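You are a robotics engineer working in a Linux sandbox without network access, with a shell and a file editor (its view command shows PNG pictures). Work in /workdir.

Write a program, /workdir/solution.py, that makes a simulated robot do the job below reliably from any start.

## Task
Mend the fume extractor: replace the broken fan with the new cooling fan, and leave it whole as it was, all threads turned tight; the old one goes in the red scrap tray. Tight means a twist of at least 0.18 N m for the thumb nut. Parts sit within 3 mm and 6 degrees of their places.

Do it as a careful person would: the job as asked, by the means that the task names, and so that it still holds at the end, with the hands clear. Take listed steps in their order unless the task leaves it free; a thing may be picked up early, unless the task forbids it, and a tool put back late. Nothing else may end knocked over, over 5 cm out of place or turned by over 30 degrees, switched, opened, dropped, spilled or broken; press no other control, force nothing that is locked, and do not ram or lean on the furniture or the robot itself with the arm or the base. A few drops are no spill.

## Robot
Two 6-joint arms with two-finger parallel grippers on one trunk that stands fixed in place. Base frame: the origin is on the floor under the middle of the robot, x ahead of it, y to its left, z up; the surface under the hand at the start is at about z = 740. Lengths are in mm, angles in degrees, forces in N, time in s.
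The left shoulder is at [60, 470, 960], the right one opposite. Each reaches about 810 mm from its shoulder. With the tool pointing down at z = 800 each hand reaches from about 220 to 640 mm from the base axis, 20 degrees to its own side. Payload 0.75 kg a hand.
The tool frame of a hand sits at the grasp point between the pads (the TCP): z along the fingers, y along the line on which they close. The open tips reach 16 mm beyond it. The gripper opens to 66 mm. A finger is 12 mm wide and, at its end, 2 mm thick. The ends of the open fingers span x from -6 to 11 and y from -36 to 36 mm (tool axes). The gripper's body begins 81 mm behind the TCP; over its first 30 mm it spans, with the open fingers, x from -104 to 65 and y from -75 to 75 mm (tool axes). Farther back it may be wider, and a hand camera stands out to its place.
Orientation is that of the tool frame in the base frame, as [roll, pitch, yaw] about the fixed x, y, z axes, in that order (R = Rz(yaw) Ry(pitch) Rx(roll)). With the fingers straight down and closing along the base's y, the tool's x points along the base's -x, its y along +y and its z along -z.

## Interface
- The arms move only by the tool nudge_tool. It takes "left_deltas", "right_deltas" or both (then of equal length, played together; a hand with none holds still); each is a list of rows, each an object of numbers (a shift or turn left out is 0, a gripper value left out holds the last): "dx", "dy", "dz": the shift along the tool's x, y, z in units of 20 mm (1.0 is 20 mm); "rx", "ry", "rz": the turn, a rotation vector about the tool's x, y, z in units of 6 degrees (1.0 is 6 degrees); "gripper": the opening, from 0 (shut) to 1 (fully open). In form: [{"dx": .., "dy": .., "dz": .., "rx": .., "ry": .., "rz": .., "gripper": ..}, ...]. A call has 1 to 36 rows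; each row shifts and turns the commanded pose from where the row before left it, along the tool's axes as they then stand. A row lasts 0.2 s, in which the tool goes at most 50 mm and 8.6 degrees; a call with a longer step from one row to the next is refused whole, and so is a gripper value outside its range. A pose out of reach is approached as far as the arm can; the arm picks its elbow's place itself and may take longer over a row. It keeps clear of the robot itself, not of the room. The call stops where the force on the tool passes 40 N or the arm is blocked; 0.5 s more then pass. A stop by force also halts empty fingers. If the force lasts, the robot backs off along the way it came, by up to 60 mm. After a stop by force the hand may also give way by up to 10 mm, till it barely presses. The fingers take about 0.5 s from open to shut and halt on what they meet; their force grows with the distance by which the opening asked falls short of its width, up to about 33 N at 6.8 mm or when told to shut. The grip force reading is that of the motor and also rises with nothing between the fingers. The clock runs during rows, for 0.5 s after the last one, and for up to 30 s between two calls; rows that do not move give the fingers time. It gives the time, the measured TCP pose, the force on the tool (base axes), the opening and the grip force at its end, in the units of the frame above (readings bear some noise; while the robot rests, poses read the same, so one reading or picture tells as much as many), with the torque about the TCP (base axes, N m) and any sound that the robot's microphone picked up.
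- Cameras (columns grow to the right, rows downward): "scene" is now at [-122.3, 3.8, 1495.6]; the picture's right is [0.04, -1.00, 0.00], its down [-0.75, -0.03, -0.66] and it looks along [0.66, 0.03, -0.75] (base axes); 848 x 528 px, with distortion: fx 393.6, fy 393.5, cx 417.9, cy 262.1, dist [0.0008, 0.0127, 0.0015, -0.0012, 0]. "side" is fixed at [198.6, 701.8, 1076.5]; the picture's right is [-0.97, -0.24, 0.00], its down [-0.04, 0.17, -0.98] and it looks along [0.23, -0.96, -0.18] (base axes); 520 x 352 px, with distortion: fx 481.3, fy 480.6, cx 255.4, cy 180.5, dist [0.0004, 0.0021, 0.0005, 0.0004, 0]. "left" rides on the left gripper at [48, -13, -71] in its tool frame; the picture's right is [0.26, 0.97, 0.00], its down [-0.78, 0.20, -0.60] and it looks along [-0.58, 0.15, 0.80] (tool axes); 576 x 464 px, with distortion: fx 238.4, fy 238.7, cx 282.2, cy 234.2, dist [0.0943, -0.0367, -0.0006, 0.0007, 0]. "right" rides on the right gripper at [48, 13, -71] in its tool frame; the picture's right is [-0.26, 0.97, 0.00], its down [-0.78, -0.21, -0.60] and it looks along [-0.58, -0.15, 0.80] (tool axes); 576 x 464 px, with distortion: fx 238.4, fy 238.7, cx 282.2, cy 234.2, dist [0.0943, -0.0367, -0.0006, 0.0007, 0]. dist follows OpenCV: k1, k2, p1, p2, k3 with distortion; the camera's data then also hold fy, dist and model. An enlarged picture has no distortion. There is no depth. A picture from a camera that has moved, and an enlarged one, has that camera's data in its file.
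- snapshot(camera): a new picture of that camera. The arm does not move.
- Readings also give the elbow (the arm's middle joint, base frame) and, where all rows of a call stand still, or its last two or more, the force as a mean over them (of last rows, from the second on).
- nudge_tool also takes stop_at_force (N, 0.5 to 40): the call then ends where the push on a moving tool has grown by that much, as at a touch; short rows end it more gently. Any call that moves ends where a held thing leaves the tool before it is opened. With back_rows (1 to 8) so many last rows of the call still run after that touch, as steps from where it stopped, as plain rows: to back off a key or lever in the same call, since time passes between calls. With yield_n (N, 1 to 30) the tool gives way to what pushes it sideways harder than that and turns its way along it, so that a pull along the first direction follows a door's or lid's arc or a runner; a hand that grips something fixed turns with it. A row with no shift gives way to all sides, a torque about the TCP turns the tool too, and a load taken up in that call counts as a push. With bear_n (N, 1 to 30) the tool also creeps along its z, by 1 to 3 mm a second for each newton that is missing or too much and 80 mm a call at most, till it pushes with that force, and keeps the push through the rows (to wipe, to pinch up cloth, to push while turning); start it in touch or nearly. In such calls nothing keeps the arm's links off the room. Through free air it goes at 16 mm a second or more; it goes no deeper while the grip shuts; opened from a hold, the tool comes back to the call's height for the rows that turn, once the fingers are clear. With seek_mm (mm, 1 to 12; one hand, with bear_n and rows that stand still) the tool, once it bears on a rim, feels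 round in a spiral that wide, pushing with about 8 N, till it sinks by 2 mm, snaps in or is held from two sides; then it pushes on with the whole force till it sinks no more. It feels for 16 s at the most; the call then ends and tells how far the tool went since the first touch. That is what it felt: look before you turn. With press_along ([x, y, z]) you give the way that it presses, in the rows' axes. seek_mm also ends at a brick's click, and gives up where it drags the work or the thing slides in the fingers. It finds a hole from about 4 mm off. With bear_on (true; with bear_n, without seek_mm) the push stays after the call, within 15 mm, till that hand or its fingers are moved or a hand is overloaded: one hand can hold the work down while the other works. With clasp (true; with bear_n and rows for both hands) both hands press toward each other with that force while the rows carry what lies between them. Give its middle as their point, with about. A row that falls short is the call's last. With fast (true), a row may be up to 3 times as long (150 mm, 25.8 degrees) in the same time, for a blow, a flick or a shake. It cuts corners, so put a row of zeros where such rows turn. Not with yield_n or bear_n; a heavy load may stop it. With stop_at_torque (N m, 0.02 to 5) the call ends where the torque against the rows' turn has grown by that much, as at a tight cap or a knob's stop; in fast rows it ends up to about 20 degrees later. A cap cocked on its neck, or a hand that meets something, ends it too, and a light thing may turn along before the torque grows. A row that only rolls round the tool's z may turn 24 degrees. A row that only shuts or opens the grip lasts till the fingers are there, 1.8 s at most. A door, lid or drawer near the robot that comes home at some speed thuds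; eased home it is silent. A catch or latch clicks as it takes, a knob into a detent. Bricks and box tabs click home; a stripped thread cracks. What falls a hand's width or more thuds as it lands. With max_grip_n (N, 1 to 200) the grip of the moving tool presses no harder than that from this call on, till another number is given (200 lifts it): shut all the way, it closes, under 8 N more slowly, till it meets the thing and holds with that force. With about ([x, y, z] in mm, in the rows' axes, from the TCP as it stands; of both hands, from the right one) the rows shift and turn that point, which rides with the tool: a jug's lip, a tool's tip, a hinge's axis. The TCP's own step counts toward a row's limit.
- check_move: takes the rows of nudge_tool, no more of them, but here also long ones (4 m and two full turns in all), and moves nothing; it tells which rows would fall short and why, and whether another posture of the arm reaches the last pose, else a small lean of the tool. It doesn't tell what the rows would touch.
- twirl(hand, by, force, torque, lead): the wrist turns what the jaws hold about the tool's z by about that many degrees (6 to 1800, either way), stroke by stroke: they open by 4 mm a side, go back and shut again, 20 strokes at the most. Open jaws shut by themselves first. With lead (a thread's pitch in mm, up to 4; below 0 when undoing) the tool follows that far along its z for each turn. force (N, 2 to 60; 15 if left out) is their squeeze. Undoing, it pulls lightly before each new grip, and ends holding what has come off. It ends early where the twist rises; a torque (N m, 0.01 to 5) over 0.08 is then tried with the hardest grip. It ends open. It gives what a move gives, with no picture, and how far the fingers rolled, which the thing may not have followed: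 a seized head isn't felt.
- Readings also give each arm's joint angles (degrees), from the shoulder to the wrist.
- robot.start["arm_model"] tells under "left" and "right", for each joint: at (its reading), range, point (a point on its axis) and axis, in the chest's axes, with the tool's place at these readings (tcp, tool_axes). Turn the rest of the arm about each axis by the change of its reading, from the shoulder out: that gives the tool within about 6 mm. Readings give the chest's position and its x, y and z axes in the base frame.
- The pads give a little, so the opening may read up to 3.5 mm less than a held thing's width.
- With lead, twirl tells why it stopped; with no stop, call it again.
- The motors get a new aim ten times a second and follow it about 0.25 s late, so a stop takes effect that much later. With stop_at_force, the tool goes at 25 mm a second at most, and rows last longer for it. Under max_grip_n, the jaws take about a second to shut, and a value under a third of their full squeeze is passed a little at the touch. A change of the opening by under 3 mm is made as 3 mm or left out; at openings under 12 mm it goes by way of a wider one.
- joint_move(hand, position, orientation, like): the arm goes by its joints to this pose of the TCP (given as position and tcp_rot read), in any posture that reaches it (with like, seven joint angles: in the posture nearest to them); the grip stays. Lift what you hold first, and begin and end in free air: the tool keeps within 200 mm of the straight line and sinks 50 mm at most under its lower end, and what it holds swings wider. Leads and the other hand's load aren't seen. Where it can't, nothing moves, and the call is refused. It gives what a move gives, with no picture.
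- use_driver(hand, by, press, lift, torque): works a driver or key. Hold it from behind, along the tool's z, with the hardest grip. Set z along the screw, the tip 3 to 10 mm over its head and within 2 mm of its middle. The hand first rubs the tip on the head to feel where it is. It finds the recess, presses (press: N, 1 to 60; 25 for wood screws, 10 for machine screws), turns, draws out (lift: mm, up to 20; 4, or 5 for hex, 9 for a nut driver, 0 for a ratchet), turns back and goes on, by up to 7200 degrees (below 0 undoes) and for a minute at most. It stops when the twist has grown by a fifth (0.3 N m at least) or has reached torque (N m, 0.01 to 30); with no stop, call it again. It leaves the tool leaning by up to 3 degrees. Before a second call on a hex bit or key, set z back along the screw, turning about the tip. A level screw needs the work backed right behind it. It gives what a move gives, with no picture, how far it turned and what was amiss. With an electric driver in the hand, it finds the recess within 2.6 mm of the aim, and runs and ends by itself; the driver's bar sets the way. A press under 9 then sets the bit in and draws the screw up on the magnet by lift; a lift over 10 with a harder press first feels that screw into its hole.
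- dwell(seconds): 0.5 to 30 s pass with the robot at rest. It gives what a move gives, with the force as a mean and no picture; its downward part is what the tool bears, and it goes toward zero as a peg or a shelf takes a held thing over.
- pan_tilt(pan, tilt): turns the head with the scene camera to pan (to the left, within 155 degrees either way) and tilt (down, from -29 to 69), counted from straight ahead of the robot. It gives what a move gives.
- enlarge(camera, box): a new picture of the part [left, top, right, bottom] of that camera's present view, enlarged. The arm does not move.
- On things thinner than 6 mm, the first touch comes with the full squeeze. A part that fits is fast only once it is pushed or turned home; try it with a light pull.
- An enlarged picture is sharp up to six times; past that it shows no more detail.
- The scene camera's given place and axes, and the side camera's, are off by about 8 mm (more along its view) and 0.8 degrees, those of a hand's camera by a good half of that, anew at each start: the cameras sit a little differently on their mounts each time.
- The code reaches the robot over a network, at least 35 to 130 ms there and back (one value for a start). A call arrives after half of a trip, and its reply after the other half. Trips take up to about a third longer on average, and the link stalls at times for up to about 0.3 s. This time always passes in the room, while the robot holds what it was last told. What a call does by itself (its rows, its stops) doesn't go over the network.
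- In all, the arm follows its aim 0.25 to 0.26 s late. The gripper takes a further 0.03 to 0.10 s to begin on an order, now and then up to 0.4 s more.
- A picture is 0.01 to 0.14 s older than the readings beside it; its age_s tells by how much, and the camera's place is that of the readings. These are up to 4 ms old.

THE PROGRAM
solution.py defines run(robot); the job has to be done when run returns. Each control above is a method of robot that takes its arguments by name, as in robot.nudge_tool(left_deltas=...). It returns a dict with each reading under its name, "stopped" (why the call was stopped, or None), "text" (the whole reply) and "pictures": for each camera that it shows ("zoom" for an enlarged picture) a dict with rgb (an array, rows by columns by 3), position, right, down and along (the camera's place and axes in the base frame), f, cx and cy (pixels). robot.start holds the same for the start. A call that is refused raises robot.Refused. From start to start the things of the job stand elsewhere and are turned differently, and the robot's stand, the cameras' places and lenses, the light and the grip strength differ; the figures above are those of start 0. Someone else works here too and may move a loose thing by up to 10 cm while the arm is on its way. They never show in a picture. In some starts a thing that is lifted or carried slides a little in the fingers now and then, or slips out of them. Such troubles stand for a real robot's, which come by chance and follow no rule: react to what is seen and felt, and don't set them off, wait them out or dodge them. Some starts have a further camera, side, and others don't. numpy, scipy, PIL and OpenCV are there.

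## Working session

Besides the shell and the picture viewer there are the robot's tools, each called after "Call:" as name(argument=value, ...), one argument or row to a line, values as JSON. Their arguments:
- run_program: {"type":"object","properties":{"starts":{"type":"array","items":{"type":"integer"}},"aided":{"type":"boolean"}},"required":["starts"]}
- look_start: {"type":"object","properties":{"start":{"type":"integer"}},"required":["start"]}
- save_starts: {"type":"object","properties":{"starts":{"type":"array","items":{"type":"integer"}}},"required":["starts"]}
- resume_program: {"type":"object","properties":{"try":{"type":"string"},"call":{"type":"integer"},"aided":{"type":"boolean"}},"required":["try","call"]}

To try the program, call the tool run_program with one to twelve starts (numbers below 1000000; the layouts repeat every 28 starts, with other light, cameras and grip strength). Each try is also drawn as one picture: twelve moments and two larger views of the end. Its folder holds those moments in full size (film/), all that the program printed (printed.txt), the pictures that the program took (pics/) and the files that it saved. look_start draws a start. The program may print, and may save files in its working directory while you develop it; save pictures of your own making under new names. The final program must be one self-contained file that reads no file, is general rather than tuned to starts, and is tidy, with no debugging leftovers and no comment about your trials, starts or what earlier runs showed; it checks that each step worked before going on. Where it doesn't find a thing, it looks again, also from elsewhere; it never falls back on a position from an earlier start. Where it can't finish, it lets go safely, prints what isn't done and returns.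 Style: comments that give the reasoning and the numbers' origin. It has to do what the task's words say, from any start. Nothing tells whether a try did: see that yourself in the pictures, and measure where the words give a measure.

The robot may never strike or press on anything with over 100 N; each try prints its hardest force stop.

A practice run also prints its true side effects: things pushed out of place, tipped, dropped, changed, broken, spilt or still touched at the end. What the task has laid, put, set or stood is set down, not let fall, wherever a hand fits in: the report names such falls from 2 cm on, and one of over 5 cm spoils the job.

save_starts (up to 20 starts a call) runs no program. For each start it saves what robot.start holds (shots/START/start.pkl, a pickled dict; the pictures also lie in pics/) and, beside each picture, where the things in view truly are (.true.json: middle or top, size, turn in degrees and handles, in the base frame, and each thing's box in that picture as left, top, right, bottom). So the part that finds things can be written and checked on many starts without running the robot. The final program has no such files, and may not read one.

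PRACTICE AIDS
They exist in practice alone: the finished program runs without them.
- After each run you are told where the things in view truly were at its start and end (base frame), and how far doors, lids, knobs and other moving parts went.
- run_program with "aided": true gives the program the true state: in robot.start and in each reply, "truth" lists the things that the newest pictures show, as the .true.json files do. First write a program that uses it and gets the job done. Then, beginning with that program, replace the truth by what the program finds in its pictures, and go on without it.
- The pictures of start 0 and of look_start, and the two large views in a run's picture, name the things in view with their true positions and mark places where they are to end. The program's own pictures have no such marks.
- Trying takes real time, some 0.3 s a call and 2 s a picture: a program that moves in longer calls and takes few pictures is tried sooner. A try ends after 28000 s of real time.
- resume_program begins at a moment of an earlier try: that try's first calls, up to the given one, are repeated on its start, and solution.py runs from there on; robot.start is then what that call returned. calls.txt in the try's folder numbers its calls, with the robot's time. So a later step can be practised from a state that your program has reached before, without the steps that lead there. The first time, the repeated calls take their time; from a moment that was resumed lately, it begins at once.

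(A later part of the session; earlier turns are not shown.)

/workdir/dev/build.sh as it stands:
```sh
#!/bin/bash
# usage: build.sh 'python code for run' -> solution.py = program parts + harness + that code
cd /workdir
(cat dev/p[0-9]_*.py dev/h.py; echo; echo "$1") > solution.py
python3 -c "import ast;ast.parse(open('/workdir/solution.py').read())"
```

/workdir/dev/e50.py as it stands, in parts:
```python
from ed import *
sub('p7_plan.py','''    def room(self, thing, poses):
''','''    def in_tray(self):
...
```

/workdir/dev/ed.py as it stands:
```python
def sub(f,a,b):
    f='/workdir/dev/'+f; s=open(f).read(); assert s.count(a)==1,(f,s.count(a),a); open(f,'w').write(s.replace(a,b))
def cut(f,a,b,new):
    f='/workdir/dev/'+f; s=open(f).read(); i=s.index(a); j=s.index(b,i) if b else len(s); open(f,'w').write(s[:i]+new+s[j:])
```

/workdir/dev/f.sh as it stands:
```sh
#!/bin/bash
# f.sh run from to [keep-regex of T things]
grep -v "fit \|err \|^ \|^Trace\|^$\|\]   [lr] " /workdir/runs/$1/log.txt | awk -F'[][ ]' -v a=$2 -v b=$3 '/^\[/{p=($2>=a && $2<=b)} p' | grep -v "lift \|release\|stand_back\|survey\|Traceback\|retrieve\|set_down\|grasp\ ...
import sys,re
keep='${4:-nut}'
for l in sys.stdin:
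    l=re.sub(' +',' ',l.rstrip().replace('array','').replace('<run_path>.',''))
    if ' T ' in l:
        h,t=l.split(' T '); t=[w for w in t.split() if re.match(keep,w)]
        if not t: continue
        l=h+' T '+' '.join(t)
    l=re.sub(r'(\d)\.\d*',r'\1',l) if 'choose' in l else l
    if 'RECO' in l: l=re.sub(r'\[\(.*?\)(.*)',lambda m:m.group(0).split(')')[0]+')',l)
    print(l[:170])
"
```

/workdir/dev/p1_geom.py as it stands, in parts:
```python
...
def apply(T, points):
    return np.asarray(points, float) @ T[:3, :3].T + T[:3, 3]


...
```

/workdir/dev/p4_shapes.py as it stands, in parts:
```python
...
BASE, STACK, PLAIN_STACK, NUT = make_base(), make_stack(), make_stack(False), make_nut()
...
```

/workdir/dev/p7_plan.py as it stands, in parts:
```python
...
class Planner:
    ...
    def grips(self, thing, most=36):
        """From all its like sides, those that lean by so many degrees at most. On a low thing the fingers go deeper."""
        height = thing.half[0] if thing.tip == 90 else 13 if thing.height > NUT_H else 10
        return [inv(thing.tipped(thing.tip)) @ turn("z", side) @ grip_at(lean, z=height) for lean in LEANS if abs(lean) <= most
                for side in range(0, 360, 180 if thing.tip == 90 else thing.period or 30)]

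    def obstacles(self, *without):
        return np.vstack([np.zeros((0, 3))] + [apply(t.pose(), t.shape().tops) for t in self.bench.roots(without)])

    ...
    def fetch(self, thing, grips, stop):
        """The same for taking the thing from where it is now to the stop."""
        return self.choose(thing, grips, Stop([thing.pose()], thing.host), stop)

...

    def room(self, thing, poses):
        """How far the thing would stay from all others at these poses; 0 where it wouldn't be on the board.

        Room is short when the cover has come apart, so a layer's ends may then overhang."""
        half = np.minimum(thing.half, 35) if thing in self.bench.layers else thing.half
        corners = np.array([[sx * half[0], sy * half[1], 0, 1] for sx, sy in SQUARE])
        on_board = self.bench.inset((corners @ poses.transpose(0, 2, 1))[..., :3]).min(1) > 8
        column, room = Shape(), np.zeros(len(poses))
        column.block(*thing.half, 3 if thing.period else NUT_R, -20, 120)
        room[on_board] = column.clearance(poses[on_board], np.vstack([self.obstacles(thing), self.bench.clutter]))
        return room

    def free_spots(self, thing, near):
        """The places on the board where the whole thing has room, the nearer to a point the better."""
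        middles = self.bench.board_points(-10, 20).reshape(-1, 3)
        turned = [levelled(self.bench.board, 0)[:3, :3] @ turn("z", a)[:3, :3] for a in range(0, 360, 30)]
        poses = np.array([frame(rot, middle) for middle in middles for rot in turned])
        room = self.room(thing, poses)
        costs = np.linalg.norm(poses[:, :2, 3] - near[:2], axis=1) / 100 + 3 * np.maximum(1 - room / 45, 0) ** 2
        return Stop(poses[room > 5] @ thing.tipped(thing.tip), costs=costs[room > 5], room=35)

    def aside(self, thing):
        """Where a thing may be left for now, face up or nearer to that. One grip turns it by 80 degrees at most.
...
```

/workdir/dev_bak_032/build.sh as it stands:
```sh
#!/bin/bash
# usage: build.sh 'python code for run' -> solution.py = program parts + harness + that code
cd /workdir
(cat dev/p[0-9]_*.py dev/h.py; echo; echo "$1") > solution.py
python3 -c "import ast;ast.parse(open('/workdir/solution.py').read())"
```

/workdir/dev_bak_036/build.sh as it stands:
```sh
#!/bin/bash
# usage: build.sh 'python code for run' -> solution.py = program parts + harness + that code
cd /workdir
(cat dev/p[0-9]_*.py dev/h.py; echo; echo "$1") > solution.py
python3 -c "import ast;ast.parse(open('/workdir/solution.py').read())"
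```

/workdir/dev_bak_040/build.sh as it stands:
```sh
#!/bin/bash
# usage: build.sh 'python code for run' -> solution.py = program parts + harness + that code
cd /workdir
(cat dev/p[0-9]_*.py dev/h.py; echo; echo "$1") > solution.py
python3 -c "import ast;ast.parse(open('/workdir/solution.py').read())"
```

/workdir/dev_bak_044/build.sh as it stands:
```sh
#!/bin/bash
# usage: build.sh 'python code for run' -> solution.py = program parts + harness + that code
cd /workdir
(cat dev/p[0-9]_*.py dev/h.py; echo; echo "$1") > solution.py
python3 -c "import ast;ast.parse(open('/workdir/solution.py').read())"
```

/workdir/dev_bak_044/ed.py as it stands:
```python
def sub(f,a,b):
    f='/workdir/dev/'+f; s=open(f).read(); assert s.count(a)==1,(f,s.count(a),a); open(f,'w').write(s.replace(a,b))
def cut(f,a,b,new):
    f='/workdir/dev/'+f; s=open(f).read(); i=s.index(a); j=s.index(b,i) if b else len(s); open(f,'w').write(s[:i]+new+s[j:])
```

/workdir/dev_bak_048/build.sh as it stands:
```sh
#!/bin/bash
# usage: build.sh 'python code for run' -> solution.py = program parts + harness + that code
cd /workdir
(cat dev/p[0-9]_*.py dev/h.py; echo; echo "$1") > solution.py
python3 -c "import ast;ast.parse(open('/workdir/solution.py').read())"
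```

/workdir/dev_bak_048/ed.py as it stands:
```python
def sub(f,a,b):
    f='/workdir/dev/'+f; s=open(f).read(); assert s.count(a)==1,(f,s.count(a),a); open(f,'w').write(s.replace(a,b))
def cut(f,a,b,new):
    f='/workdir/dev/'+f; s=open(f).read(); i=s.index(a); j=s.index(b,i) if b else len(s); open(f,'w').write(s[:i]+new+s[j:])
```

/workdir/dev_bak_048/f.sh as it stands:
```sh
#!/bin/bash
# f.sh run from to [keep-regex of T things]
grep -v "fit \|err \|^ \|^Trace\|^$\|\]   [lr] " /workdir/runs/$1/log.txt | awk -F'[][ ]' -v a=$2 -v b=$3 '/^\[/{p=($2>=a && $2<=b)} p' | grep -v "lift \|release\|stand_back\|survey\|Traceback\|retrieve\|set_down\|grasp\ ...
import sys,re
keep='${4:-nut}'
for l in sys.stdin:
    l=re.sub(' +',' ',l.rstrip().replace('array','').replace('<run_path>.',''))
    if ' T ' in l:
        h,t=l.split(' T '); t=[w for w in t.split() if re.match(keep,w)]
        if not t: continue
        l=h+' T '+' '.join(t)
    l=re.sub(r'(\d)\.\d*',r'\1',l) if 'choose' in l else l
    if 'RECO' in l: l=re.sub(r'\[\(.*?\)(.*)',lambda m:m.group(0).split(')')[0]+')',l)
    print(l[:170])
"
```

View /workdir/pics/a.png

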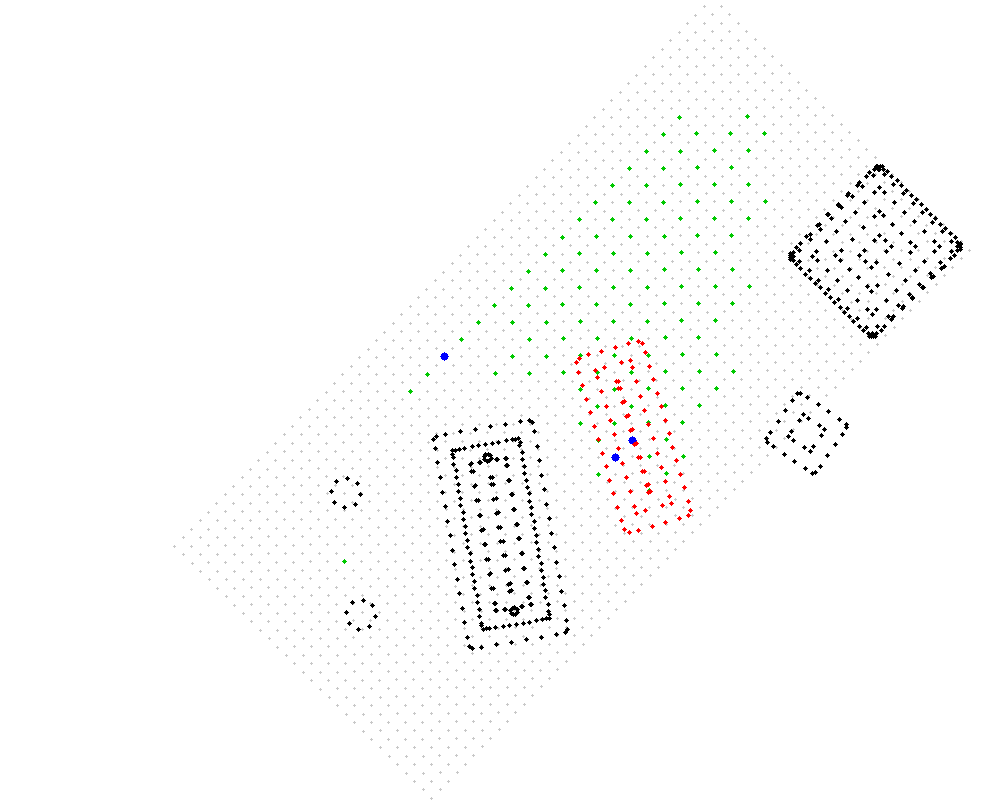

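```bash
cd /workdir/dev; cat > e51.py <<'E'
from ed import *
sub('p7_plan.py','''    def room(self, thing, poses):
''','''    def kept_free(self, thing):
        """The nuts come off first, but the cover has fewer spots to choose from, so they leave it its best one."""
        stack = self.bench.stack
        choice = thing.period == 0 and stack.host is self.bench.base and self.fetch(stack, self.grips(stack), self.aside(stack))
        return [apply(choice[2][1], STACK.tops)] if choice else []

    def room(self, thing, poses, *more):
''')
sub('p7_plan.py','''np.vstack([self.obstacles(thing), self.bench.clutter]))''','''np.vstack([self.obstacles(thing), self.bench.clutter, *more]))''')
sub('p7_plan.py','''        room = self.room(thing, poses)
''','''        room = self.room(thing, poses, *self.kept_free(thing))
''')
E
python3 e51.py; export OMP_NUM_THREADS=1 OPENBLAS_NUM_THREADS=1; sleep 100; tail -n +15 /tmp/a.txt; (timeout 450 python3 t35.py 0 12 14 > /tmp/b.txt 2>&1 &) ; timeout 450 python3 t35.py 1 3 | cut -c1-120 > /tmp/c.txt; cat /tmp/b.txt; grep -c OK /tmp/c.txt; grep -v "c:[lr]-\?[08] b:r-\?[0-9]* n:r-\?[0-9]* c" /tmp/c.txt
```

```text
8 0 slide[400   0 -70] c:r-8 b:r0 n:r0 c:r-8 t:r0 t:l0 slide[446   3 -90] OK 3s 6s
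9 0 slide[ 340  -30 -112] c:l-8 b:r0 n:r0 c:l-8 t:r0 t:l0 slide[ 335  -82 -112] OK 3s 6s
10 0 slide[370 -20 -63] c:r0 b:r0 n:r0 c:r0 t:r0 t:l0 slide[472 -58 -53] OK 3s 7s
11 0 slide[370 -60 -70] c:r0 b:r0 n:l8 n:l-23 c:r0 t:r0 t:l0 slide[ 479  -58 -120] OK 15s 21s
12 0 slide[350  10 -97] c:l0 b:r-8 n:r-8 c:l0 t:r0 t:l0 slide[451  74 -97] OK 3s 6s
13 0 slide[370 -10 -82] c:l-8 b:r0 n:r0 c:l-8 t:r0 t:l0 slide[441 -35 -82] OK 3s 5s
14 0 slide[430 130   4] c:l0 b:l8 b:r30 n:r23 n:l-23 c:l0 t:l0 t:l0 slide[488  83   4] OK 24s 29s
15 0 slide[ 350   30 -104] c:l0 b:r0 n:r0 c:l0 t:r0 t:l0 slide[ 402   83 -134] OK 15s 19s
16 0 slide[410 -30 -66] c:r-8 b:r-8 n:r-8 c:r-8 t:r0 t:l0 slide[476 -86 -66] OK 3s 6s
17 0 slide[370 -20 -37] c:l-8 b:r0 n:r0 c:l-8 t:r0 t:l0 slide[419 -44 -37] OK 4s 7s
18 0 slide[370 -10 -97] c:l-8 b:r-8 n:r-8 c:l-8 t:r0 t:l0 slide[ 468  -86 -107] OK 3s 6s
14 0 slide[430 130   4] c:l0 b:l8 b:r30 n:r23 n:l-23 c:l0 t:l0 t:l0 slide[488  83   4] OK 38s 47s
14 1 slide[430 130   5] c:l0 b:l-16 b:r30 n:r23 n:l-16 c:l0 t:l0 t:l0 slide[475  95   5] OK 41s 50s
14 2 slide[440 140   6] c:l0 b:l-16 b:r36 n:r23 n:l16 c:l0 t:l0 t:l0 slide[494 104   6] OK 32s 38s
14 3 slide[430 130   5] c:l0 b:l30 b:r30 n:r23 n:l-23 c:l0 t:l0 t:l0 slide[476  93   5] OK 26s 32s
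14 4 slide[430 130   6] c:l0 b:l8 b:r30 n:r23 n:l8 c:l0 t:l0 t:l0 slide[469  95   6] OK 30s 37s
14 5 slide[430 130   5] c:l0 b:l-16 b:r30 n:r23 n:l-23 c:l0 t:l0 t:l0 slide[475  96   5] OK 27s 33s
14 6 slide[440  90  35] c:l0 b:r30 n:r-23 c:l0 t:l0 t:l0 slide[470  88   5] OK 22s 27s
14 7 slide[440 140   5] c:l0 b:l16 b:r36 n:r23 n:l8 c:l0 t:l0 t:l0 slide[484 108   5] OK 25s 30s
14 8 slide[430 130   5] c:l0 b:l-16 b:r30 n:r23 n:l-16 c:l0 t:l0 t:l0 slide[480  81   5] OK 23s 29s
14 9 slide[440 140   6] c:l0 b:l0 b:r36 n:r23 n:l-16 c:l0 t:l0 t:l0 slide[483  96   6] OK 22s 27s
14 10 slide[430 130   5] c:l0 b:l-16 b:r30 n:r23 n:l-16 c:l0 t:l0 t:l0 slide[476  92   5] OK 25s 32s
14 11 slide[440 140   5] c:l0 b:l0 b:r36 n:r23 n:l-16 c:l0 t:l0 t:l0 slide[485  98   5] OK 25s 32s
41
8 1 slide[430 -10 -78] c:l-16 b:r-8 n:r-8 c:l-16 t:r0 t:l0 slide[483  27 -88] OK 4s 11s
14 1 slide[430 130   5] c:l0 b:l-16 b:r30 n:r23 n:l-16 c:l0 t:l0 t:l0 slide[475  95   5] OK 28s 36s
21 1 slide[430 150 -18] c:l0 b:l0 b:r23 n:r23 n:l0 c:l0 t:l0 t:l0 slide[494  90 -18] OK 12s 20s
6 2 slide[370 -20 -73] c:l-16 b:r0 n:r0 c:l8 t:r0 t:l0 slide[406 -71 -73] OK 3s 10s
```

```bash
cd /workdir/dev; ./build.sh "$(cat x4.txt)"
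```

```text
(no output)
```

Call:
run_program(
  starts=[0,1,2,3,4,5,6,7,8,9,10,105],
  aided=true,
)

```text
start 0: the program ran to its end; ended at 508 s after 278 calls; force stops 0; side effects: none; picture: runs/050_start0/film.png
truly, at the start (base frame, mm): fume extractor base middle [479.0, 77.0, 797.0], turned -127.0 degrees; cooling fan middle [346.0, -87.0, 758.0], turned 75.0 degrees; fan shroud middle [479.0, 77.0, 800.0], turned -127.0 degrees; carbon filter middle [479.0, 77.0, 818.0], turned -127.0 degrees; intake grille middle [479.0, 77.0, 830.0], turned -127.0 degrees; thumb nut middle [519.0, 129.0, 842.0], turned -127.0 degrees; thumb nut middle [440.0, 26.0, 842.0], turned -127.0 degrees; red scrap tray top [501.0, -282.0, 752.0], turned -91.0 degrees; red scrap tray middle [501.0, -282.0, 763.0], turned -91.0 degrees; grey parts board middle [445.0, -37.0, 744.0], turned -91.0 degrees; fume extractor leaflet middle [715.0, -40.0, 873.0], turned -90.0 degrees
truly, at the end (base frame, mm): fume extractor base middle [328.0, 70.0, 797.0], turned -107.0 degrees; cooling fan middle [321.0, 46.0, 798.0], turned 73.0 degrees; fan shroud middle [329.0, 70.0, 800.0], turned -107.0 degrees; carbon filter middle [328.0, 70.0, 818.0], turned -107.0 degrees; intake grille middle [328.0, 69.0, 830.0], turned -107.0 degrees; thumb nut middle [400.0, 256.0, 755.0], turned 73.0 degrees; thumb nut middle [322.0, 257.0, 755.0], turned 121.0 degrees; broken fan middle [503.0, -280.0, 762.0], turned -150.0 degrees; red scrap tray top [501.0, -282.0, 752.0], turned -91.0 degrees; grey parts board middle [444.0, -37.0, 744.0], turned -91.0 degrees; red scrap tray middle [501.0, -282.0, 763.0], turned -91.0 degrees; fume extractor leaflet middle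 [715.0, -40.0, 873.0], turned -90.0 degrees
{8: 27}
[sab cover 216] (219) Try 1 failed, since joint_move was refused: it found no way there; nothing moved.
all done 278

start 1: the program ran to its end; ended at 2152 s after 432 calls; force stops 0; side effects: none; picture: runs/050_start1/film.png
truly, at the start (base frame, mm): fume extractor base middle [461.0, -62.0, 797.0], turned -101.0 degrees; cooling fan middle [300.0, -72.0, 758.0], turned 40.0 degrees; fan shroud middle [461.0, -62.0, 800.0], turned -101.0 degrees; carbon filter middle [461.0, -62.0, 818.0], turned -101.0 degrees; intake grille middle [461.0, -62.0, 830.0], turned -101.0 degrees; thumb nut middle [473.0, 1.0, 842.0], turned -101.0 degrees; thumb nut middle [449.0, -126.0, 842.0], turned -101.0 degrees; red scrap tray top [503.0, -264.0, 752.0], turned -89.0 degrees; grey parts board middle [437.0, -21.0, 744.0], turned -89.0 degrees; red scrap tray middle [503.0, -264.0, 763.0], turned -89.0 degrees; fume extractor leaflet middle [713.0, -31.0, 873.0], turned -89.0 degrees
truly, at the end (base frame, mm): fume extractor base middle [407.0, -38.0, 797.0], turned -72.0 degrees; cooling fan middle [399.0, -13.0, 798.0], turned -72.0 degrees; cooling fan middle [415.0, -61.0, 798.0], turned 108.0 degrees; fan shroud middle [407.0, -38.0, 800.0], turned -73.0 degrees; carbon filter middle [473.0, -30.0, 777.0], turned -74.0 degrees; intake grille middle [513.0, -6.0, 753.0], turned -73.0 degrees; thumb nut middle [333.0, 127.0, 755.0], turned 97.0 degrees; thumb nut middle [519.0, -170.0, 755.0], turned 156.0 degrees; broken fan middle [504.0, -262.0, 762.0], turned -148.0 degrees; red scrap tray top [503.0, -264.0, 752.0], turned -89.0 degrees; red scrap tray middle [503.0, -264.0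, 763.0], turned -89.0 degrees; orange cloth middle [654.0, 427.0, 766.0], its own corners [[540.0, 469.0, 741.0], [680.0, 443.0, 741.0], [796.0, 349.0, 741.0], [598.0, 468.0, 800.0]], 19% lying open
{8: 25}
[sab cover 220] (222) Try 1 failed, since sabotage.
The cover has slipped out of the hand.
(233) Try 2 failed, since the grille is not where it was.
(306) Try 3 failed, since the fallen filter was not found.
(327) Try 4 failed, since no hand can get at the shroud.
(333) Try 5 failed, since no hand can get at the grille.
(405) Try 6 failed, since the fallen filter was not found.
(432) Try 7 failed, since no hand can get at the shroud.
FAILED 8 put the cover back 432 Trouble('7 tries failed')
extractor[423 -31 748 109] scrap[ 521 -256  748   92] new[431 -55 788 109] broken[ 523 -254  753   32] sound[414  -7 788 109] thumb[ 536 -161  748   92] thumb[347 132 748 -58] grille[467 -29 743 107] filter[423 -30 730 109] shroud[392 -39 757 -71]

start 2: the program ran to its end; ended at 986 s after 532 calls; force stops 0; side effects: none; picture: runs/050_start2/film.png
truly, at the start (base frame, mm): fume extractor base middle [468.0, 71.0, 797.0], turned -50.0 degrees; cooling fan middle [301.0, -93.0, 758.0], turned 117.0 degrees; fan shroud middle [468.0, 71.0, 800.0], turned -50.0 degrees; carbon filter middle [468.0, 71.0, 818.0], turned -50.0 degrees; intake grille middle [468.0, 71.0, 830.0], turned -50.0 degrees; thumb nut middle [427.0, 122.0, 842.0], turned -50.0 degrees; thumb nut middle [510.0, 21.0, 842.0], turned -50.0 degrees; red scrap tray top [414.0, -332.0, 752.0], turned 90.0 degrees; grey parts board middle [446.0, -57.0, 744.0], turned -90.0 degrees; red scrap tray middle [414.0, -332.0, 763.0], turned 90.0 degrees; fume extractor leaflet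 middle [715.0, -90.0, 873.0], turned -90.0 degrees
truly, at the end (base frame, mm): fume extractor base middle [372.0, -11.0, 797.0], turned -61.0 degrees; cooling fan middle [301.0, -93.0, 758.0], turned 117.0 degrees; fan shroud middle [372.0, -11.0, 800.0], turned -61.0 degrees; carbon filter middle [372.0, -11.0, 818.0], turned -61.0 degrees; intake grille middle [372.0, -11.0, 830.0], turned -61.0 degrees; thumb nut middle [341.0, 46.0, 842.0], turned -61.0 degrees; thumb nut middle [3.0, -171.0, 53.0], turned -59.0 degrees; red scrap tray top [414.0, -332.0, 752.0], turned 90.0 degrees; red scrap tray middle [414.0, -332.0, 763.0], turned 90.0 degrees; orange cloth middle [654.0, 377.0, 766.0], its own corners [[540.0, 419.0, 741.0], [680.0, 393.0, 741.0], [796.0, 299.0, 741.0], [598.0, 418.0, 800.0]], 19% lying open
{4: 28}
(74) Try 1 failed, since the right hand was stopped: stopped in row 5 (right hand): the held thing left the tool; the commanded pose is now the measured one.
The thumb nut has slipped out of the hand.
(151) Try 2 failed, since the fallen thumb nut was not found.
(227) Try 3 failed, since the fallen thumb nut was not found.
(303) Try 4 failed, since the fallen thumb nut was not found.
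(379) Try 5 failed, since the fallen thumb nut was not found.
(455) Try 6 failed, since the fallen thumb nut was not found.
(531) Try 7 failed, since the fallen thumb nut was not found.
FAILED 2 take off the first nut 531 Trouble('7 tries failed')
extractor[378 -13 748 118] scrap[ 420 -338  748   90] cover[378 -13 788 118] new[305 -98 751  27] thumb[397 -93 729 173] thumb[347  44 835 118]

start 3: the program ran to its end; ended at 556 s after 309 calls; force stops 0; side effects: none; picture: runs/050_start3/film.png
truly, at the start (base frame, mm): fume extractor base middle [461.0, 110.0, 797.0], turned -74.0 degrees; cooling fan middle [512.0, -101.0, 758.0], turned -176.0 degrees; fan shroud middle [461.0, 110.0, 800.0], turned -74.0 degrees; carbon filter middle [461.0, 110.0, 818.0], turned -74.0 degrees; intake grille middle [461.0, 110.0, 830.0], turned -74.0 degrees; thumb nut middle [443.0, 173.0, 842.0], turned -74.0 degrees; thumb nut middle [480.0, 48.0, 842.0], turned -74.0 degrees; red scrap tray top [324.0, -257.0, 752.0], turned 77.0 degrees; red scrap tray middle [324.0, -257.0, 763.0], turned 77.0 degrees; grey parts board middle [429.0, -4.0, 744.0], turned -92.0 degrees; fume extractor leaflet middle [710.0, -31.0, 873.0], turned -92.0 degrees
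truly, at the end (base frame, mm): fume extractor base middle [336.0, 8.0, 797.0], turned -72.0 degrees; cooling fan middle [328.0, 32.0, 798.0], turned -73.0 degrees; cooling fan middle [344.0, -16.0, 798.0], turned 107.0 degrees; fan shroud middle [335.0, 8.0, 800.0], turned -72.0 degrees; carbon filter middle [335.0, 8.0, 818.0], turned -72.0 degrees; intake grille middle [335.0, 8.0, 830.0], turned -72.0 degrees; thumb nut middle [329.0, 190.0, 755.0], turned 109.0 degrees; thumb nut middle [424.0, -155.0, 755.0], turned -16.0 degrees; broken fan middle [326.0, -257.0, 762.0], turned -147.0 degrees; red scrap tray top [324.0, -257.0, 752.0], turned 77.0 degrees; grey parts board middle [429.0, -4.0, 744.0], turned -92.0 degrees; red scrap tray middle [324.0, -257.0, 763.0], turned 77.0 degrees; fume extractor leaflet middle [710.0, -31.0, 873.0], turned -92.0 degrees
{8: 58}
[sab cover 239] (241) Try 1 failed, since sabotage.
all done 309

start 4: the program ran to its end; ended at 473 s after 251 calls; force stops 0; side effects: none; picture: runs/050_start4/film.png
truly, at the start (base frame, mm): fume extractor base middle [387.0, -53.0, 797.0], turned -92.0 degrees; cooling fan middle [288.0, -14.0, 758.0], turned 161.0 degrees; fan shroud middle [387.0, -53.0, 800.0], turned -92.0 degrees; carbon filter middle [387.0, -53.0, 818.0], turned -92.0 degrees; intake grille middle [387.0, -53.0, 830.0], turned -92.0 degrees; thumb nut middle [389.0, 12.0, 842.0], turned -92.0 degrees; thumb nut middle [385.0, -118.0, 842.0], turned -92.0 degrees; red scrap tray top [352.0, -285.0, 752.0], turned -13.0 degrees; red scrap tray middle [352.0, -285.0, 763.0], turned -13.0 degrees; grey parts board middle [391.0, -81.0, 744.0], turned -88.0 degrees; fume extractor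 leaflet middle [665.0, -40.0, 873.0], turned -90.0 degrees
truly, at the end (base frame, mm): fume extractor base middle [395.0, -23.0, 797.0], turned -85.0 degrees; cooling fan middle [393.0, 3.0, 798.0], turned -85.0 degrees; cooling fan middle [398.0, -48.0, 798.0], turned 95.0 degrees; fan shroud middle [396.0, -22.0, 800.0], turned -85.0 degrees; carbon filter middle [396.0, -22.0, 818.0], turned -85.0 degrees; intake grille middle [396.0, -23.0, 830.0], turned -85.0 degrees; thumb nut middle [382.0, 151.0, 755.0], turned 137.0 degrees; thumb nut middle [295.0, -176.0, 755.0], turned 69.0 degrees; broken fan middle [352.0, -285.0, 762.0], turned -148.0 degrees; red scrap tray top [352.0, -285.0, 752.0], turned -13.0 degrees; grey parts board middle [391.0, -81.0, 744.0], turned -88.0 degrees; fume extractor leaflet middle [665.0, -40.0, 873.0], turned -90.0 degrees; red scrap tray middle [352.0, -285.0, 763.0], turned -13.0 degrees; orange cloth middle [604.0, 427.0, 766.0], its own corners [[490.0, 469.0, 741.0], [630.0, 443.0, 741.0], [746.0, 349.0, 741.0], [548.0, 468.0, 800.0]], 19% lying open
{4: 44}
Looking from elsewhere, since the left hand's camera does not show its fingers well.
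[sab cover 141] (144) Try 1 failed, since sabotage.
all done 251

start 5: the program ran to its end; ended at 1622 s after 389 calls; force stops 0; side effects: none; picture: runs/050_start5/film.png
truly, at the start (base frame, mm): fume extractor base middle [474.0, -84.0, 797.0], turned -117.0 degrees; cooling fan middle [368.0, -236.0, 758.0], turned -82.0 degrees; fan shroud middle [474.0, -84.0, 800.0], turned -117.0 degrees; carbon filter middle [474.0, -84.0, 818.0], turned -117.0 degrees; intake grille middle [474.0, -84.0, 830.0], turned -117.0 degrees; thumb nut middle [504.0, -27.0, 842.0], turned -117.0 degrees; thumb nut middle [444.0, -142.0, 842.0], turned -117.0 degrees; red scrap tray top [503.0, -292.0, 752.0], turned -90.0 degrees; grey parts board middle [444.0, -46.0, 744.0], turned -90.0 degrees; red scrap tray middle [503.0, -292.0, 763.0], turned -90.0 degrees; fume extractor leaflet middle [715.0, -40.0, 873.0], turned -90.0 degrees
truly, at the end (base frame, mm): fume extractor base middle [318.0, -30.0, 797.0], turned -108.0 degrees; cooling fan middle [327.0, -6.0, 798.0], turned -108.0 degrees; cooling fan middle [368.0, -236.0, 758.0], turned -82.0 degrees; fan shroud middle [413.0, -86.0, 777.0], turned -110.0 degrees; carbon filter middle [539.0, -151.0, 762.0], turned -92.0 degrees; intake grille middle [511.0, -84.0, 753.0], turned -111.0 degrees; thumb nut middle [339.0, 164.0, 755.0], turned 129.0 degrees; thumb nut middle [319.0, -318.0, 755.0], turned 78.0 degrees; broken fan middle [311.0, -54.0, 798.0], turned -108.0 degrees; red scrap tray top [503.0, -292.0, 752.0], turned -90.0 degrees; red scrap tray middle [503.0, -292.0, 763.0], turned -90.0 degrees; orange cloth middle [654.0, 427.0, 766.0], its own corners [[540.0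, 469.0, 741.0], [680.0, 443.0, 741.0], [796.0, 349.0, 741.0], [598.0, 468.0, 800.0]], 19% lying open
{4: 23}
[sab cover 131] (134) Try 1 failed, since sabotage.
The cover has slipped out of the hand.
(159) Try 2 failed, since the grille is not where it was.
(173) Try 3 failed, since the fingers did not get down beside the filter.
(209) Try 4 failed, since the shroud is not where it was.
(325) Try 5 failed, since the grille is not where it was.
(359) Try 6 failed, since no hand can bring the filter to its place.
(388) Try 7 failed, since the shroud is not where it was.
FAILED 4 lift off the cover 388 Trouble('7 tries failed')
extractor[332 -20 748  79] scrap[ 498 -285  748   89] new[ 363 -230  748    8] thumb[ 318 -309  748   30] thumb[336 170 748 -30] grille[ 401  -60  755 -109] filter[ 535 -118  762  -90] shroud[ 245   36  747 -179]

start 6: the program ran to its end; ended at 465 s after 252 calls; force stops 0; side effects: none; picture: runs/050_start6/film.png
truly, at the start (base frame, mm): fume extractor base middle [400.0, -75.0, 797.0], turned -74.0 degrees; cooling fan middle [331.0, -223.0, 758.0], turned -81.0 degrees; fan shroud middle [400.0, -75.0, 800.0], turned -74.0 degrees; carbon filter middle [400.0, -75.0, 818.0], turned -74.0 degrees; intake grille middle [400.0, -75.0, 830.0], turned -74.0 degrees; thumb nut middle [383.0, -12.0, 842.0], turned -74.0 degrees; thumb nut middle [418.0, -137.0, 842.0], turned -74.0 degrees; red scrap tray top [509.0, -297.0, 752.0], turned -90.0 degrees; red scrap tray middle [509.0, -297.0, 763.0], turned -90.0 degrees; grey parts board middle [449.0, -52.0, 744.0], turned -90.0 degrees
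truly, at the end (base frame, mm): fume extractor base middle [363.0, -9.0, 797.0], turned -72.0 degrees; cooling fan middle [355.0, 16.0, 798.0], turned -72.0 degrees; cooling fan middle [371.0, -33.0, 798.0], turned 18.0 degrees; fan shroud middle [363.0, -8.0, 800.0], turned -72.0 degrees; carbon filter middle [363.0, -8.0, 818.0], turned -72.0 degrees; intake grille middle [363.0, -9.0, 830.0], turned -73.0 degrees; thumb nut middle [325.0, 181.0, 755.0], turned 141.0 degrees; thumb nut middle [406.0, -241.0, 755.0], turned 30.0 degrees; broken fan middle [510.0, -296.0, 762.0], turned -150.0 degrees; red scrap tray top [509.0, -297.0, 752.0], turned -90.0 degrees; grey parts board middle [449.0, -52.0, 744.0], turned -90.0 degrees; red scrap tray middle [509.0, -297.0, 763.0], turned -90.0 degrees; fume extractor leaflet middle [715.0, -40.0, 873.0], turned -90.0 degrees; orange cloth middle [654.0, 427.0, 766.0], its own corners [[540.0, 469.0, 741.0], [680.0, 443.0, 741.0], [796.0, 349.0, 741.0], [598.0, 468.0, 800.0]], 19% lying open
{4: 2}
[sab cover 133] (135) Try 1 failed, since sabotage.
all done 252

start 7: the program ran to its end; ended at 1761 s after 336 calls; force stops 0; side effects: none; picture: runs/050_start7/film.png
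truly, at the start (base frame, mm): fume extractor base middle [460.0, 27.0, 797.0], turned -72.0 degrees; cooling fan middle [352.0, -190.0, 758.0], turned 49.0 degrees; fan shroud middle [460.0, 27.0, 800.0], turned -72.0 degrees; carbon filter middle [460.0, 27.0, 818.0], turned -72.0 degrees; intake grille middle [460.0, 27.0, 830.0], turned -72.0 degrees; thumb nut middle [440.0, 89.0, 842.0], turned -72.0 degrees; thumb nut middle [480.0, -35.0, 842.0], turned -72.0 degrees; red scrap tray top [506.0, -279.0, 752.0], turned -87.0 degrees; grey parts board middle [433.0, -37.0, 744.0], turned -87.0 degrees; red scrap tray middle [506.0, -279.0, 763.0], turned -87.0 degrees; fume extractor leaflet middle [715.0, -40.0, 873.0], turned -90.0 degrees
truly, at the end (base frame, mm): fume extractor base middle [355.0, -16.0, 797.0], turned -67.0 degrees; cooling fan middle [352.0, -190.0, 758.0], turned 49.0 degrees; fan shroud middle [355.0, -17.0, 800.0], turned -67.0 degrees; carbon filter middle [355.0, -17.0, 818.0], turned -67.0 degrees; intake grille middle [355.0, -17.0, 830.0], turned -67.0 degrees; thumb nut middle [319.0, 168.0, 755.0], turned 55.0 degrees; thumb nut middle [495.0, -126.0, 755.0], turned 59.0 degrees; red scrap tray top [506.0, -279.0, 752.0], turned -87.0 degrees; red scrap tray middle [506.0, -279.0, 763.0], turned -87.0 degrees; orange cloth middle [654.0, 427.0, 766.0], its own corners [[540.0, 469.0, 741.0], [680.0, 443.0, 741.0], [796.0, 349.0, 741.0], [598.0, 468.0, 800.0]], 19% lying open
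{4: 13}
[sab cover 133] (136) Try 1 failed, since sabotage.
The cover has slipped out of the hand.
(145) Try 2 failed, since no hand can get at the grille.
(215) Try 3 failed, since the fallen filter was not found.
(224) Try 4 failed, since the shroud is not where it was.
(234) Try 5 failed, since the grille is not where it was.
(314) Try 6 failed, since the fingers did not close on the filter.
(336) Try 7 failed, since no hand can get at the shroud.
FAILED 4 lift off the cover 336 Trouble('7 tries failed')
extractor[359 -25 748 113] scrap[ 508 -286  748   93] new[ 355 -199  748   49] thumb[ 500 -132  748    3] thumb[323 158 748 -27] grille[349 -36 758 110] filter[318   1 848 -23] shroud[333 -22 745 111]

start 8: the program ran to its end; ended at 2448 s after 502 calls; force stops 0; side effects: none; picture: runs/050_start8/film.png
truly, at the start (base frame, mm): fume extractor base middle [460.0, 19.0, 797.0], turned -89.0 degrees; cooling fan middle [326.0, -62.0, 758.0], turned -162.0 degrees; fan shroud middle [459.0, 19.0, 800.0], turned -89.0 degrees; carbon filter middle [459.0, 19.0, 818.0], turned -89.0 degrees; intake grille middle [459.0, 19.0, 830.0], turned -89.0 degrees; thumb nut middle [458.0, 84.0, 842.0], turned -89.0 degrees; thumb nut middle [461.0, -46.0, 842.0], turned -89.0 degrees; red scrap tray top [455.0, -335.0, 752.0], turned -90.0 degrees; red scrap tray middle [455.0, -335.0, 763.0], turned -90.0 degrees; grey parts board middle [395.0, -90.0, 744.0], turned -90.0 degrees; fume extractor leaflet middle [663.0, -68.0, 873.0], turned -92.0 degrees; orange cloth middle [604.0, 377.0, 766.0], its own corners [[490.0, 419.0, 741.0], [630.0, 393.0, 741.0], [746.0, 299.0, 741.0], [548.0, 418.0, 800.0]], 19% lying open
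truly, at the end (base frame, mm): fume extractor base middle [421.0, -10.0, 797.0], turned -77.0 degrees; cooling fan middle [427.0, -34.0, 798.0], turned -77.0 degrees; fan shroud middle [421.0, -9.0, 800.0], turned -77.0 degrees; carbon filter middle [422.0, -9.0, 818.0], turned -77.0 degrees; intake grille middle [422.0, -10.0, 830.0], turned -77.0 degrees; thumb nut middle [388.0, 180.0, 755.0], turned 143.0 degrees; thumb nut middle [493.0, -182.0, 755.0], turned 96.0 degrees; broken fan middle [455.0, -335.0, 762.0], turned 15.0 degrees; red scrap tray top [455.0, -335.0, 752.0], turned -90.0 degrees; red scrap tray middle [455.0, -335.0, 763.0], turned -90.0 degrees; orange cloth middle [604.0, 377.0, 766.0], its own corners [[490.0, 419.0, 741.0], [630.0, 393.0, 741.0], [746.0, 299.0, 741.0], [548.0, 418.0, 800.0]], 19% lying open; grey parts board middle [395.0, -90.0, 744.0], turned -90.0 degrees
{8: 46}
[sab cover 230] (232) Try 1 failed, since sabotage.
The cover has slipped out of the hand.
(243) Try 2 failed, since no hand can get at the grille.
(315) Try 3 failed, since the fallen filter was not found.
(333) Try 4 failed, since no hand can get at the shroud.
(377) Try 5 failed, since no hand can get at the grille.
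(449) Try 6 failed, since the fallen filter was not found.
(502) Try 7 failed, since no hand can get at the shroud.
FAILED 8 put the cover back 502 Trouble('7 tries failed')
extractor[426  -8 748 104] scrap[ 460 -333  748   91] new[432 -32 788 104] broken[ 461 -333  758 -165] sound[419  17 788 104] thumb[ 498 -178  748   31] thumb[393 180 748 -29] grille[386  15 751 103] filter[427  -5 730 104] shroud[397 -15 768 -75]

start 9: the program ran to its end; ended at 2973 s after 614 calls; force stops 0; side effects: none; picture: runs/050_start9/film.png
truly, at the start (base frame, mm): fume extractor base middle [343.0, -79.0, 797.0], turned -111.0 degrees; cooling fan middle [291.0, -242.0, 758.0], turned -174.0 degrees; fan shroud middle [343.0, -79.0, 800.0], turned -111.0 degrees; carbon filter middle [343.0, -79.0, 818.0], turned -111.0 degrees; intake grille middle [343.0, -79.0, 830.0], turned -111.0 degrees; thumb nut middle [366.0, -18.0, 842.0], turned -111.0 degrees; thumb nut middle [319.0, -140.0, 842.0], turned -111.0 degrees; red scrap tray top [455.0, -285.0, 752.0], turned -90.0 degrees; grey parts board middle [395.0, -40.0, 744.0], turned -90.0 degrees; red scrap tray middle [455.0, -285.0, 763.0], turned -90.0 degrees; fume extractor leaflet middle [665.0, -40.0, 873.0], turned -90.0 degrees
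truly, at the end (base frame, mm): fume extractor base middle [325.0, -28.0, 797.0], turned -108.0 degrees; cooling fan middle [332.0, -3.0, 798.0], turned -108.0 degrees; cooling fan middle [317.0, -51.0, 798.0], turned -108.0 degrees; fan shroud middle [418.0, 187.0, 773.0], turned 30.0 degrees; carbon filter middle [417.0, 189.0, 754.0], turned 30.0 degrees; intake grille middle [491.0, 53.0, 753.0], turned -133.0 degrees; thumb nut middle [294.0, 152.0, 755.0], turned 144.0 degrees; thumb nut middle [437.0, -129.0, 755.0], turned 22.0 degrees; broken fan middle [458.0, -284.0, 762.0], turned -150.0 degrees; red scrap tray top [455.0, -285.0, 752.0], turned -90.0 degrees; red scrap tray middle [455.0, -285.0, 763.0], turned -90.0 degrees; orange cloth middle [604.0, 427.0, 766.0], its own corners [[490.0, 469.0, 741.0], [630.0, 443.0, 741.0], [746.0, 349.0, 741.0], [548.0, 468.0, 800.0]], 19% lying open
{8: 22}
[sab cover 205] (208) Try 1 failed, since sabotage.
The cover has slipped out of the hand.
(287) Try 2 failed, since the fingers did not get down beside the grille.
(365) Try 3 failed, since no hand can bring the shroud to its place.
(387) Try 4 failed, since the grille is not where it was.
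(497) Try 5 failed, since the fallen grille was not found.
(555) Try 6 failed, since the fallen grille was not found.
(613) Try 7 failed, since the fallen grille was not found.
FAILED 8 put the cover back 613 Trouble('7 tries failed')
extractor[340 -26 748  71] scrap[ 468 -284  748   89] new[332 -50 788  71] broken[ 470 -283  756   29] sound[348  -1 788  71] thumb[ 451 -128  748   60] thumb[312 152 748 -60] grille[419 -14 740  53] filter[ 436  188  748 -151] shroud[ 437  187  760 -151]

start 10: the program ran to its end; ended at 2204 s after 406 calls; force stops 1, the hardest at 46 N; side effects: none; picture: runs/050_start10/film.png
truly, at the start (base frame, mm): fume extractor base middle [481.0, -49.0, 797.0], turned -53.0 degrees; cooling fan middle [327.0, -224.0, 758.0], turned -72.0 degrees; fan shroud middle [481.0, -49.0, 800.0], turned -53.0 degrees; carbon filter middle [481.0, -49.0, 818.0], turned -53.0 degrees; intake grille middle [481.0, -49.0, 830.0], turned -53.0 degrees; thumb nut middle [442.0, 2.0, 842.0], turned -53.0 degrees; thumb nut middle [521.0, -101.0, 842.0], turned -53.0 degrees; red scrap tray top [328.0, -354.0, 752.0], turned -34.0 degrees; grey parts board middle [448.0, -91.0, 744.0], turned -90.0 degrees; red scrap tray middle [328.0, -354.0, 763.0], turned -34.0 degrees; fume extractor leaflet middle [715.0, -40.0, 873.0], turned -90.0 degrees
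truly, at the end (base frame, mm): fume extractor base middle [370.0, -25.0, 797.0], turned -72.0 degrees; cooling fan middle [362.0, -1.0, 798.0], turned -72.0 degrees; cooling fan middle [327.0, -224.0, 758.0], turned -72.0 degrees; fan shroud middle [369.0, -25.0, 800.0], turned -72.0 degrees; carbon filter middle [525.0, -359.0, 754.0], turned 179.0 degrees; intake grille middle [525.0, -359.0, 766.0], turned 179.0 degrees; thumb nut middle [347.0, 159.0, 755.0], turned 62.0 degrees; thumb nut middle [502.0, -262.0, 755.0], turned 5.0 degrees; broken fan middle [377.0, -49.0, 798.0], turned -72.0 degrees; red scrap tray top [328.0, -354.0, 752.0], turned -34.0 degrees; red scrap tray middle [328.0, -354.0, 763.0], turned -34.0 degrees; orange cloth middle [654.0, 427.0, 766.0], its own corners [[540.0, 469.0, 741.0], [680.0, 443.0, 741.0], [796.0, 349.0, 741.0], [598.0, 468.0, 800.0]], 19% lying open; grey parts board middle [448.0, -91.0, 744.0], turned -90.0 degrees
{4: 3}
[sab cover 139] (142) Try 1 failed, since sabotage.
(194) Try 2 failed, since the fallen shroud was not found.
(217) Try 3 failed, since no hand can get at the shroud.
(223) Try 4 failed, since no hand can get at the shroud.
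(284) Try 5 failed, since the right hand was stopped: stopped in row 10 (right hand): the force on the tool passed its limit at 46 N (the readings are from after the stop); the commanded pose is now the measured one.
(304) Try 6 failed, since no hand can get at the shroud.
(406) Try 7 failed, since no hand can get at the shroud.
FAILED 4 lift off the cover 406 Trouble('7 tries failed')
extractor[376  -4 748 108] scrap[ 334 -335  748  145] new[ 332 -204  748   19] thumb[ 512 -239  748   30] thumb[352 179 748 -30] grille[ 534 -338  761    0] filter[ 534 -338  748    0] shroud[339 -11 752 -71]

start 105: the program ran to its end; ended at 572 s after 306 calls; force stops 0; side effects: none; picture: runs/050_start105/film.png
truly, at the start (base frame, mm): fume extractor base middle [496.0, 93.0, 797.0], turned -18.0 degrees; cooling fan middle [452.0, -41.0, 757.0], turned -26.0 degrees; fan shroud middle [496.0, 93.0, 800.0], turned -18.0 degrees; carbon filter middle [496.0, 93.0, 818.0], turned -18.0 degrees; intake grille middle [496.0, 93.0, 830.0], turned -18.0 degrees; thumb nut middle [434.0, 113.0, 842.0], turned -18.0 degrees; thumb nut middle [558.0, 74.0, 842.0], turned -18.0 degrees; red scrap tray top [608.0, -130.0, 752.0], turned 83.0 degrees; grey parts board middle [484.0, 145.0, 744.0], turned -45.0 degrees; fume extractor leaflet middle [691.0, 313.0, 873.0], turned -44.0 degrees
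truly, at the end (base frame, mm): fume extractor base middle [429.0, 173.0, 797.0], turned -8.0 degrees; cooling fan middle [404.0, 178.0, 798.0], turned -8.0 degrees; cooling fan middle [455.0, 170.0, 798.0], turned -8.0 degrees; fan shroud middle [430.0, 173.0, 800.0], turned -8.0 degrees; carbon filter middle [430.0, 173.0, 818.0], turned -8.0 degrees; intake grille middle [430.0, 173.0, 830.0], turned -8.0 degrees; thumb nut middle [290.0, 287.0, 755.0], turned 69.0 degrees; thumb nut middle [531.0, 275.0, 755.0], turned -37.0 degrees; broken fan middle [610.0, -128.0, 762.0], turned -142.0 degrees; red scrap tray top [608.0, -130.0, 752.0], turned 83.0 degrees; grey parts board middle [484.0, 145.0, 744.0], turned -45.0 degrees; red scrap tray middle [608.0, -130.0, 763.0], turned 83.0 degrees; fume extractor leaflet middle [691.0, 313.0, 873.0], turned -44.0 degrees
{4: 44}
[sab cover 140] (143) Try 1 failed, since sabotage.
all done 306
```

```bash
cd /workdir/dev; for r in "050_start7 130 146" "050_start8 228 244" "050_start1 218 234" "050_start10 138 200"; do echo "== $r"; ./f.sh $r 'grille|filter|shroud'; done; echo; grep -n "" /workdir/runs/050_start2/log.txt | awk -F'[][ ]' '$2>=68 && $2<=80' | cut -c1-220 | grep -v "fit \|err "
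```

```text
== 050_start7 130 146
[133 299] SABOTAGE cover lift
Trouble: sabotage
[142 314] T shroud[355,-17,800]/-67/0 filter[355,-17,818]/-67/0 grille[355,-17,830]/-67/0
[142 314] RECO grille [404.5 24.9 755. ] False [(43, 0.9, 92, 825)
[143 314] RECO grille [359.4 -25.8 738. ] [348.6 -34.4 757.7 112.8 90.1] [(35, 1.0, 90, 757)
[145 350] choose grille None
Trouble: no hand can get at the grille
== 050_start8 228 244
[230 444] SABOTAGE cover trim
Trouble: sabotage
[239 461] T shroud[421,-9,800]/-77/0 filter[422,-9,818]/-77/0 grille[422,-10,830]/-77/0
[239 461] RECO grille [473.6 35.2 755. ] False [(73, 0.72, 75, 774)
[240 461] RECO grille [ 648.5 -186.5 755. ] False [(44, 0.96, 46, 783)
[241 461] RECO grille [427.1 -5.1 738. ] [411.8 -15.8 760. 104.2 91.2] [(37, 0.97, 91, 760)
[243 510] choose grille None
Trouble: no hand can get at the grille
== 050_start1 218 234
[219 397] load [ 2. -0.2 22.8] tilt 0
[219 397] T shroud[339,-232,775]/-88/0 filter[339,-232,793]/-88/0 grille[339,-232,805]/-88/0
[220 401] SABOTAGE cover travel
Trouble: sabotage
[228 414] T shroud[407,-38,800]/-73/0 filter[473,-30,777]/-74/90 grille[513,-6,753]/-73/180
[228 414] RECO grille [497.1 -3.4 755. ] [481.3 -21.3 744.9 103.5 80. ] [(38, 1.0, 94, 775)
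[230 434] choose grille None
Trouble: the grille is not where it was
== 050_start10 138 200
[139 314] SABOTAGE cover lift
Trouble: sabotage
[146 329] choose filter ('right', 'lean 0', [([ 530, -339, 748 , 0 ])])
[163 354] T filter[525,-359,754]/179/0 grille[525,-359,766]/179/0
[163 354] RECO shroud [ 305. -421. 731.] False [(24, 0.6, 76, 793)
[167 378] RECO shroud [ 200.9 -489.3 764.8] False [(37, 0.73, 100, 782)
[168 378] RECO shroud [416.8 -29.2 764.8] False [(16, 1.0, 27, 915)
[169 378] RECO shroud [ 305. -421. 731.] False [(34, 0.71, 65, 777)
[173 436] RECO shroud [ 316.9 -325.3 764.8] False [(16, 1.0, 96, 793)
[174 436] RECO shroud [ 428.9 -353.2 764.8] False [(18, 0.82, 116, 828)
[175 436] RECO shroud [ 305. -421. 731.] False [(29, 0.56, 73, 836)
[181 501] RECO shroud [424.8 18.8 764.8] False [(37, 0.97, 87, 740)
[182 501] RECO shroud [208.8 110.7 764.8] False [(37, 1.0, 74, 860)
[183 501] RECO shroud [388.8 -13.2 764.8] False [(37, 0.93, 78, 752)
[187 563] RECO shroud [396.8 10.8 764.8] False [(50, 0.96, 101, 783)
[188 563] RECO shroud [256.8 94.7 764.8] False [(50, 1.0, 59, 875)
[189 563] RECO shroud [388.8 -13.2 764.8] False [(50, 0.96, 94, 844)
[193 626] RECO shroud [ 200.8 -117.3 764.8] False [(41, 0.98, 78, 757)
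[194 626] RECO shroud [388.8 -13.2 764.8] False [(36, 0.92, 79, 752)
Trouble: the fallen shroud was not found
[199 667] RECO shroud [ 305. -421. 731.] False [(27, 0.52, 75, 765)

155:[68 147]   r 2  [401.  -67.3 862.9] F [2.7 3.3 0.1] Tz 0.0 gap 37.8  
156:[69 151]   r 15 [0] [401.5 -68.  863.7] F [1.6 2.  0. ] Tz 0.02 gap 23.5  
157:[70 153]   r 4  [401.9 -68.  871.6] F [ 0.3  0.3 -4.2] Tz -0.01 gap 23.5  
159:[71 153]    load [-0.9 -0.4 22.9] tilt 1
162:[71 153]    T nut[404,-68,856]/-46/1
163:[71 153] lift right
164:[72 154]   r 4  [402.3 -68.  882.4] F [ 0.9  0.4 -4. ] Tz -0.02 gap 23.5  
165:[72 154]    choose cover ('right', 'lean 0', [array([377.6, -13.5, 788. , 118.1]), array([ 489.7, -173.1,  748. , -150.6])])
166:[72 154]    choose cover ('right', 'lean 0', [array([377.6, -13.5, 788. , 118.1]), array([ 489.7, -173.1,  748. , -150.6])])
167:[72 154]    choose thumb nut ('right', 'lean 1', [array([ 349.5, -191.7,  748. ,   59.4])])
168:[72 154] set_down right
169:[73 158]   r 22  [391.  -90.1 900.8] F [2.4 2.1 1.1] Tz 0.03 gap 0.0  ['heard: thud, thud', 'stopped in row 5 (right hand): the held thing left the tool']
170:[74 159] Traceback (most recent call last):
200:[74 159] stand_back
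201:[75 160]   r 2 [38] [390.  -90.2 901.4] F [0.2 1.3 0. ] Tz 0.01 gap 38.1  
202:[76 166]   r 25  [ 306.1 -415.5  980. ] F [1.4 0.4 0.5] Tz 0.0 gap 38.1  
203:[76 166] retrieve thumb nut
204:[77 169]   r 11 [66] [ 362.7 -118.8  958.9] F [-5.  -5.9 -1.6] Tz 0.04 gap 66.1  
207:[78 169]    T nut[3,-171,53]/-59/0
208:[80 169]    RECO thumb nut [317.  -45.4 757.8] False [(52, 0.95, 89, 844), (49, 0.89, 85, 846), (39, 0.53, 70, 756)]
```

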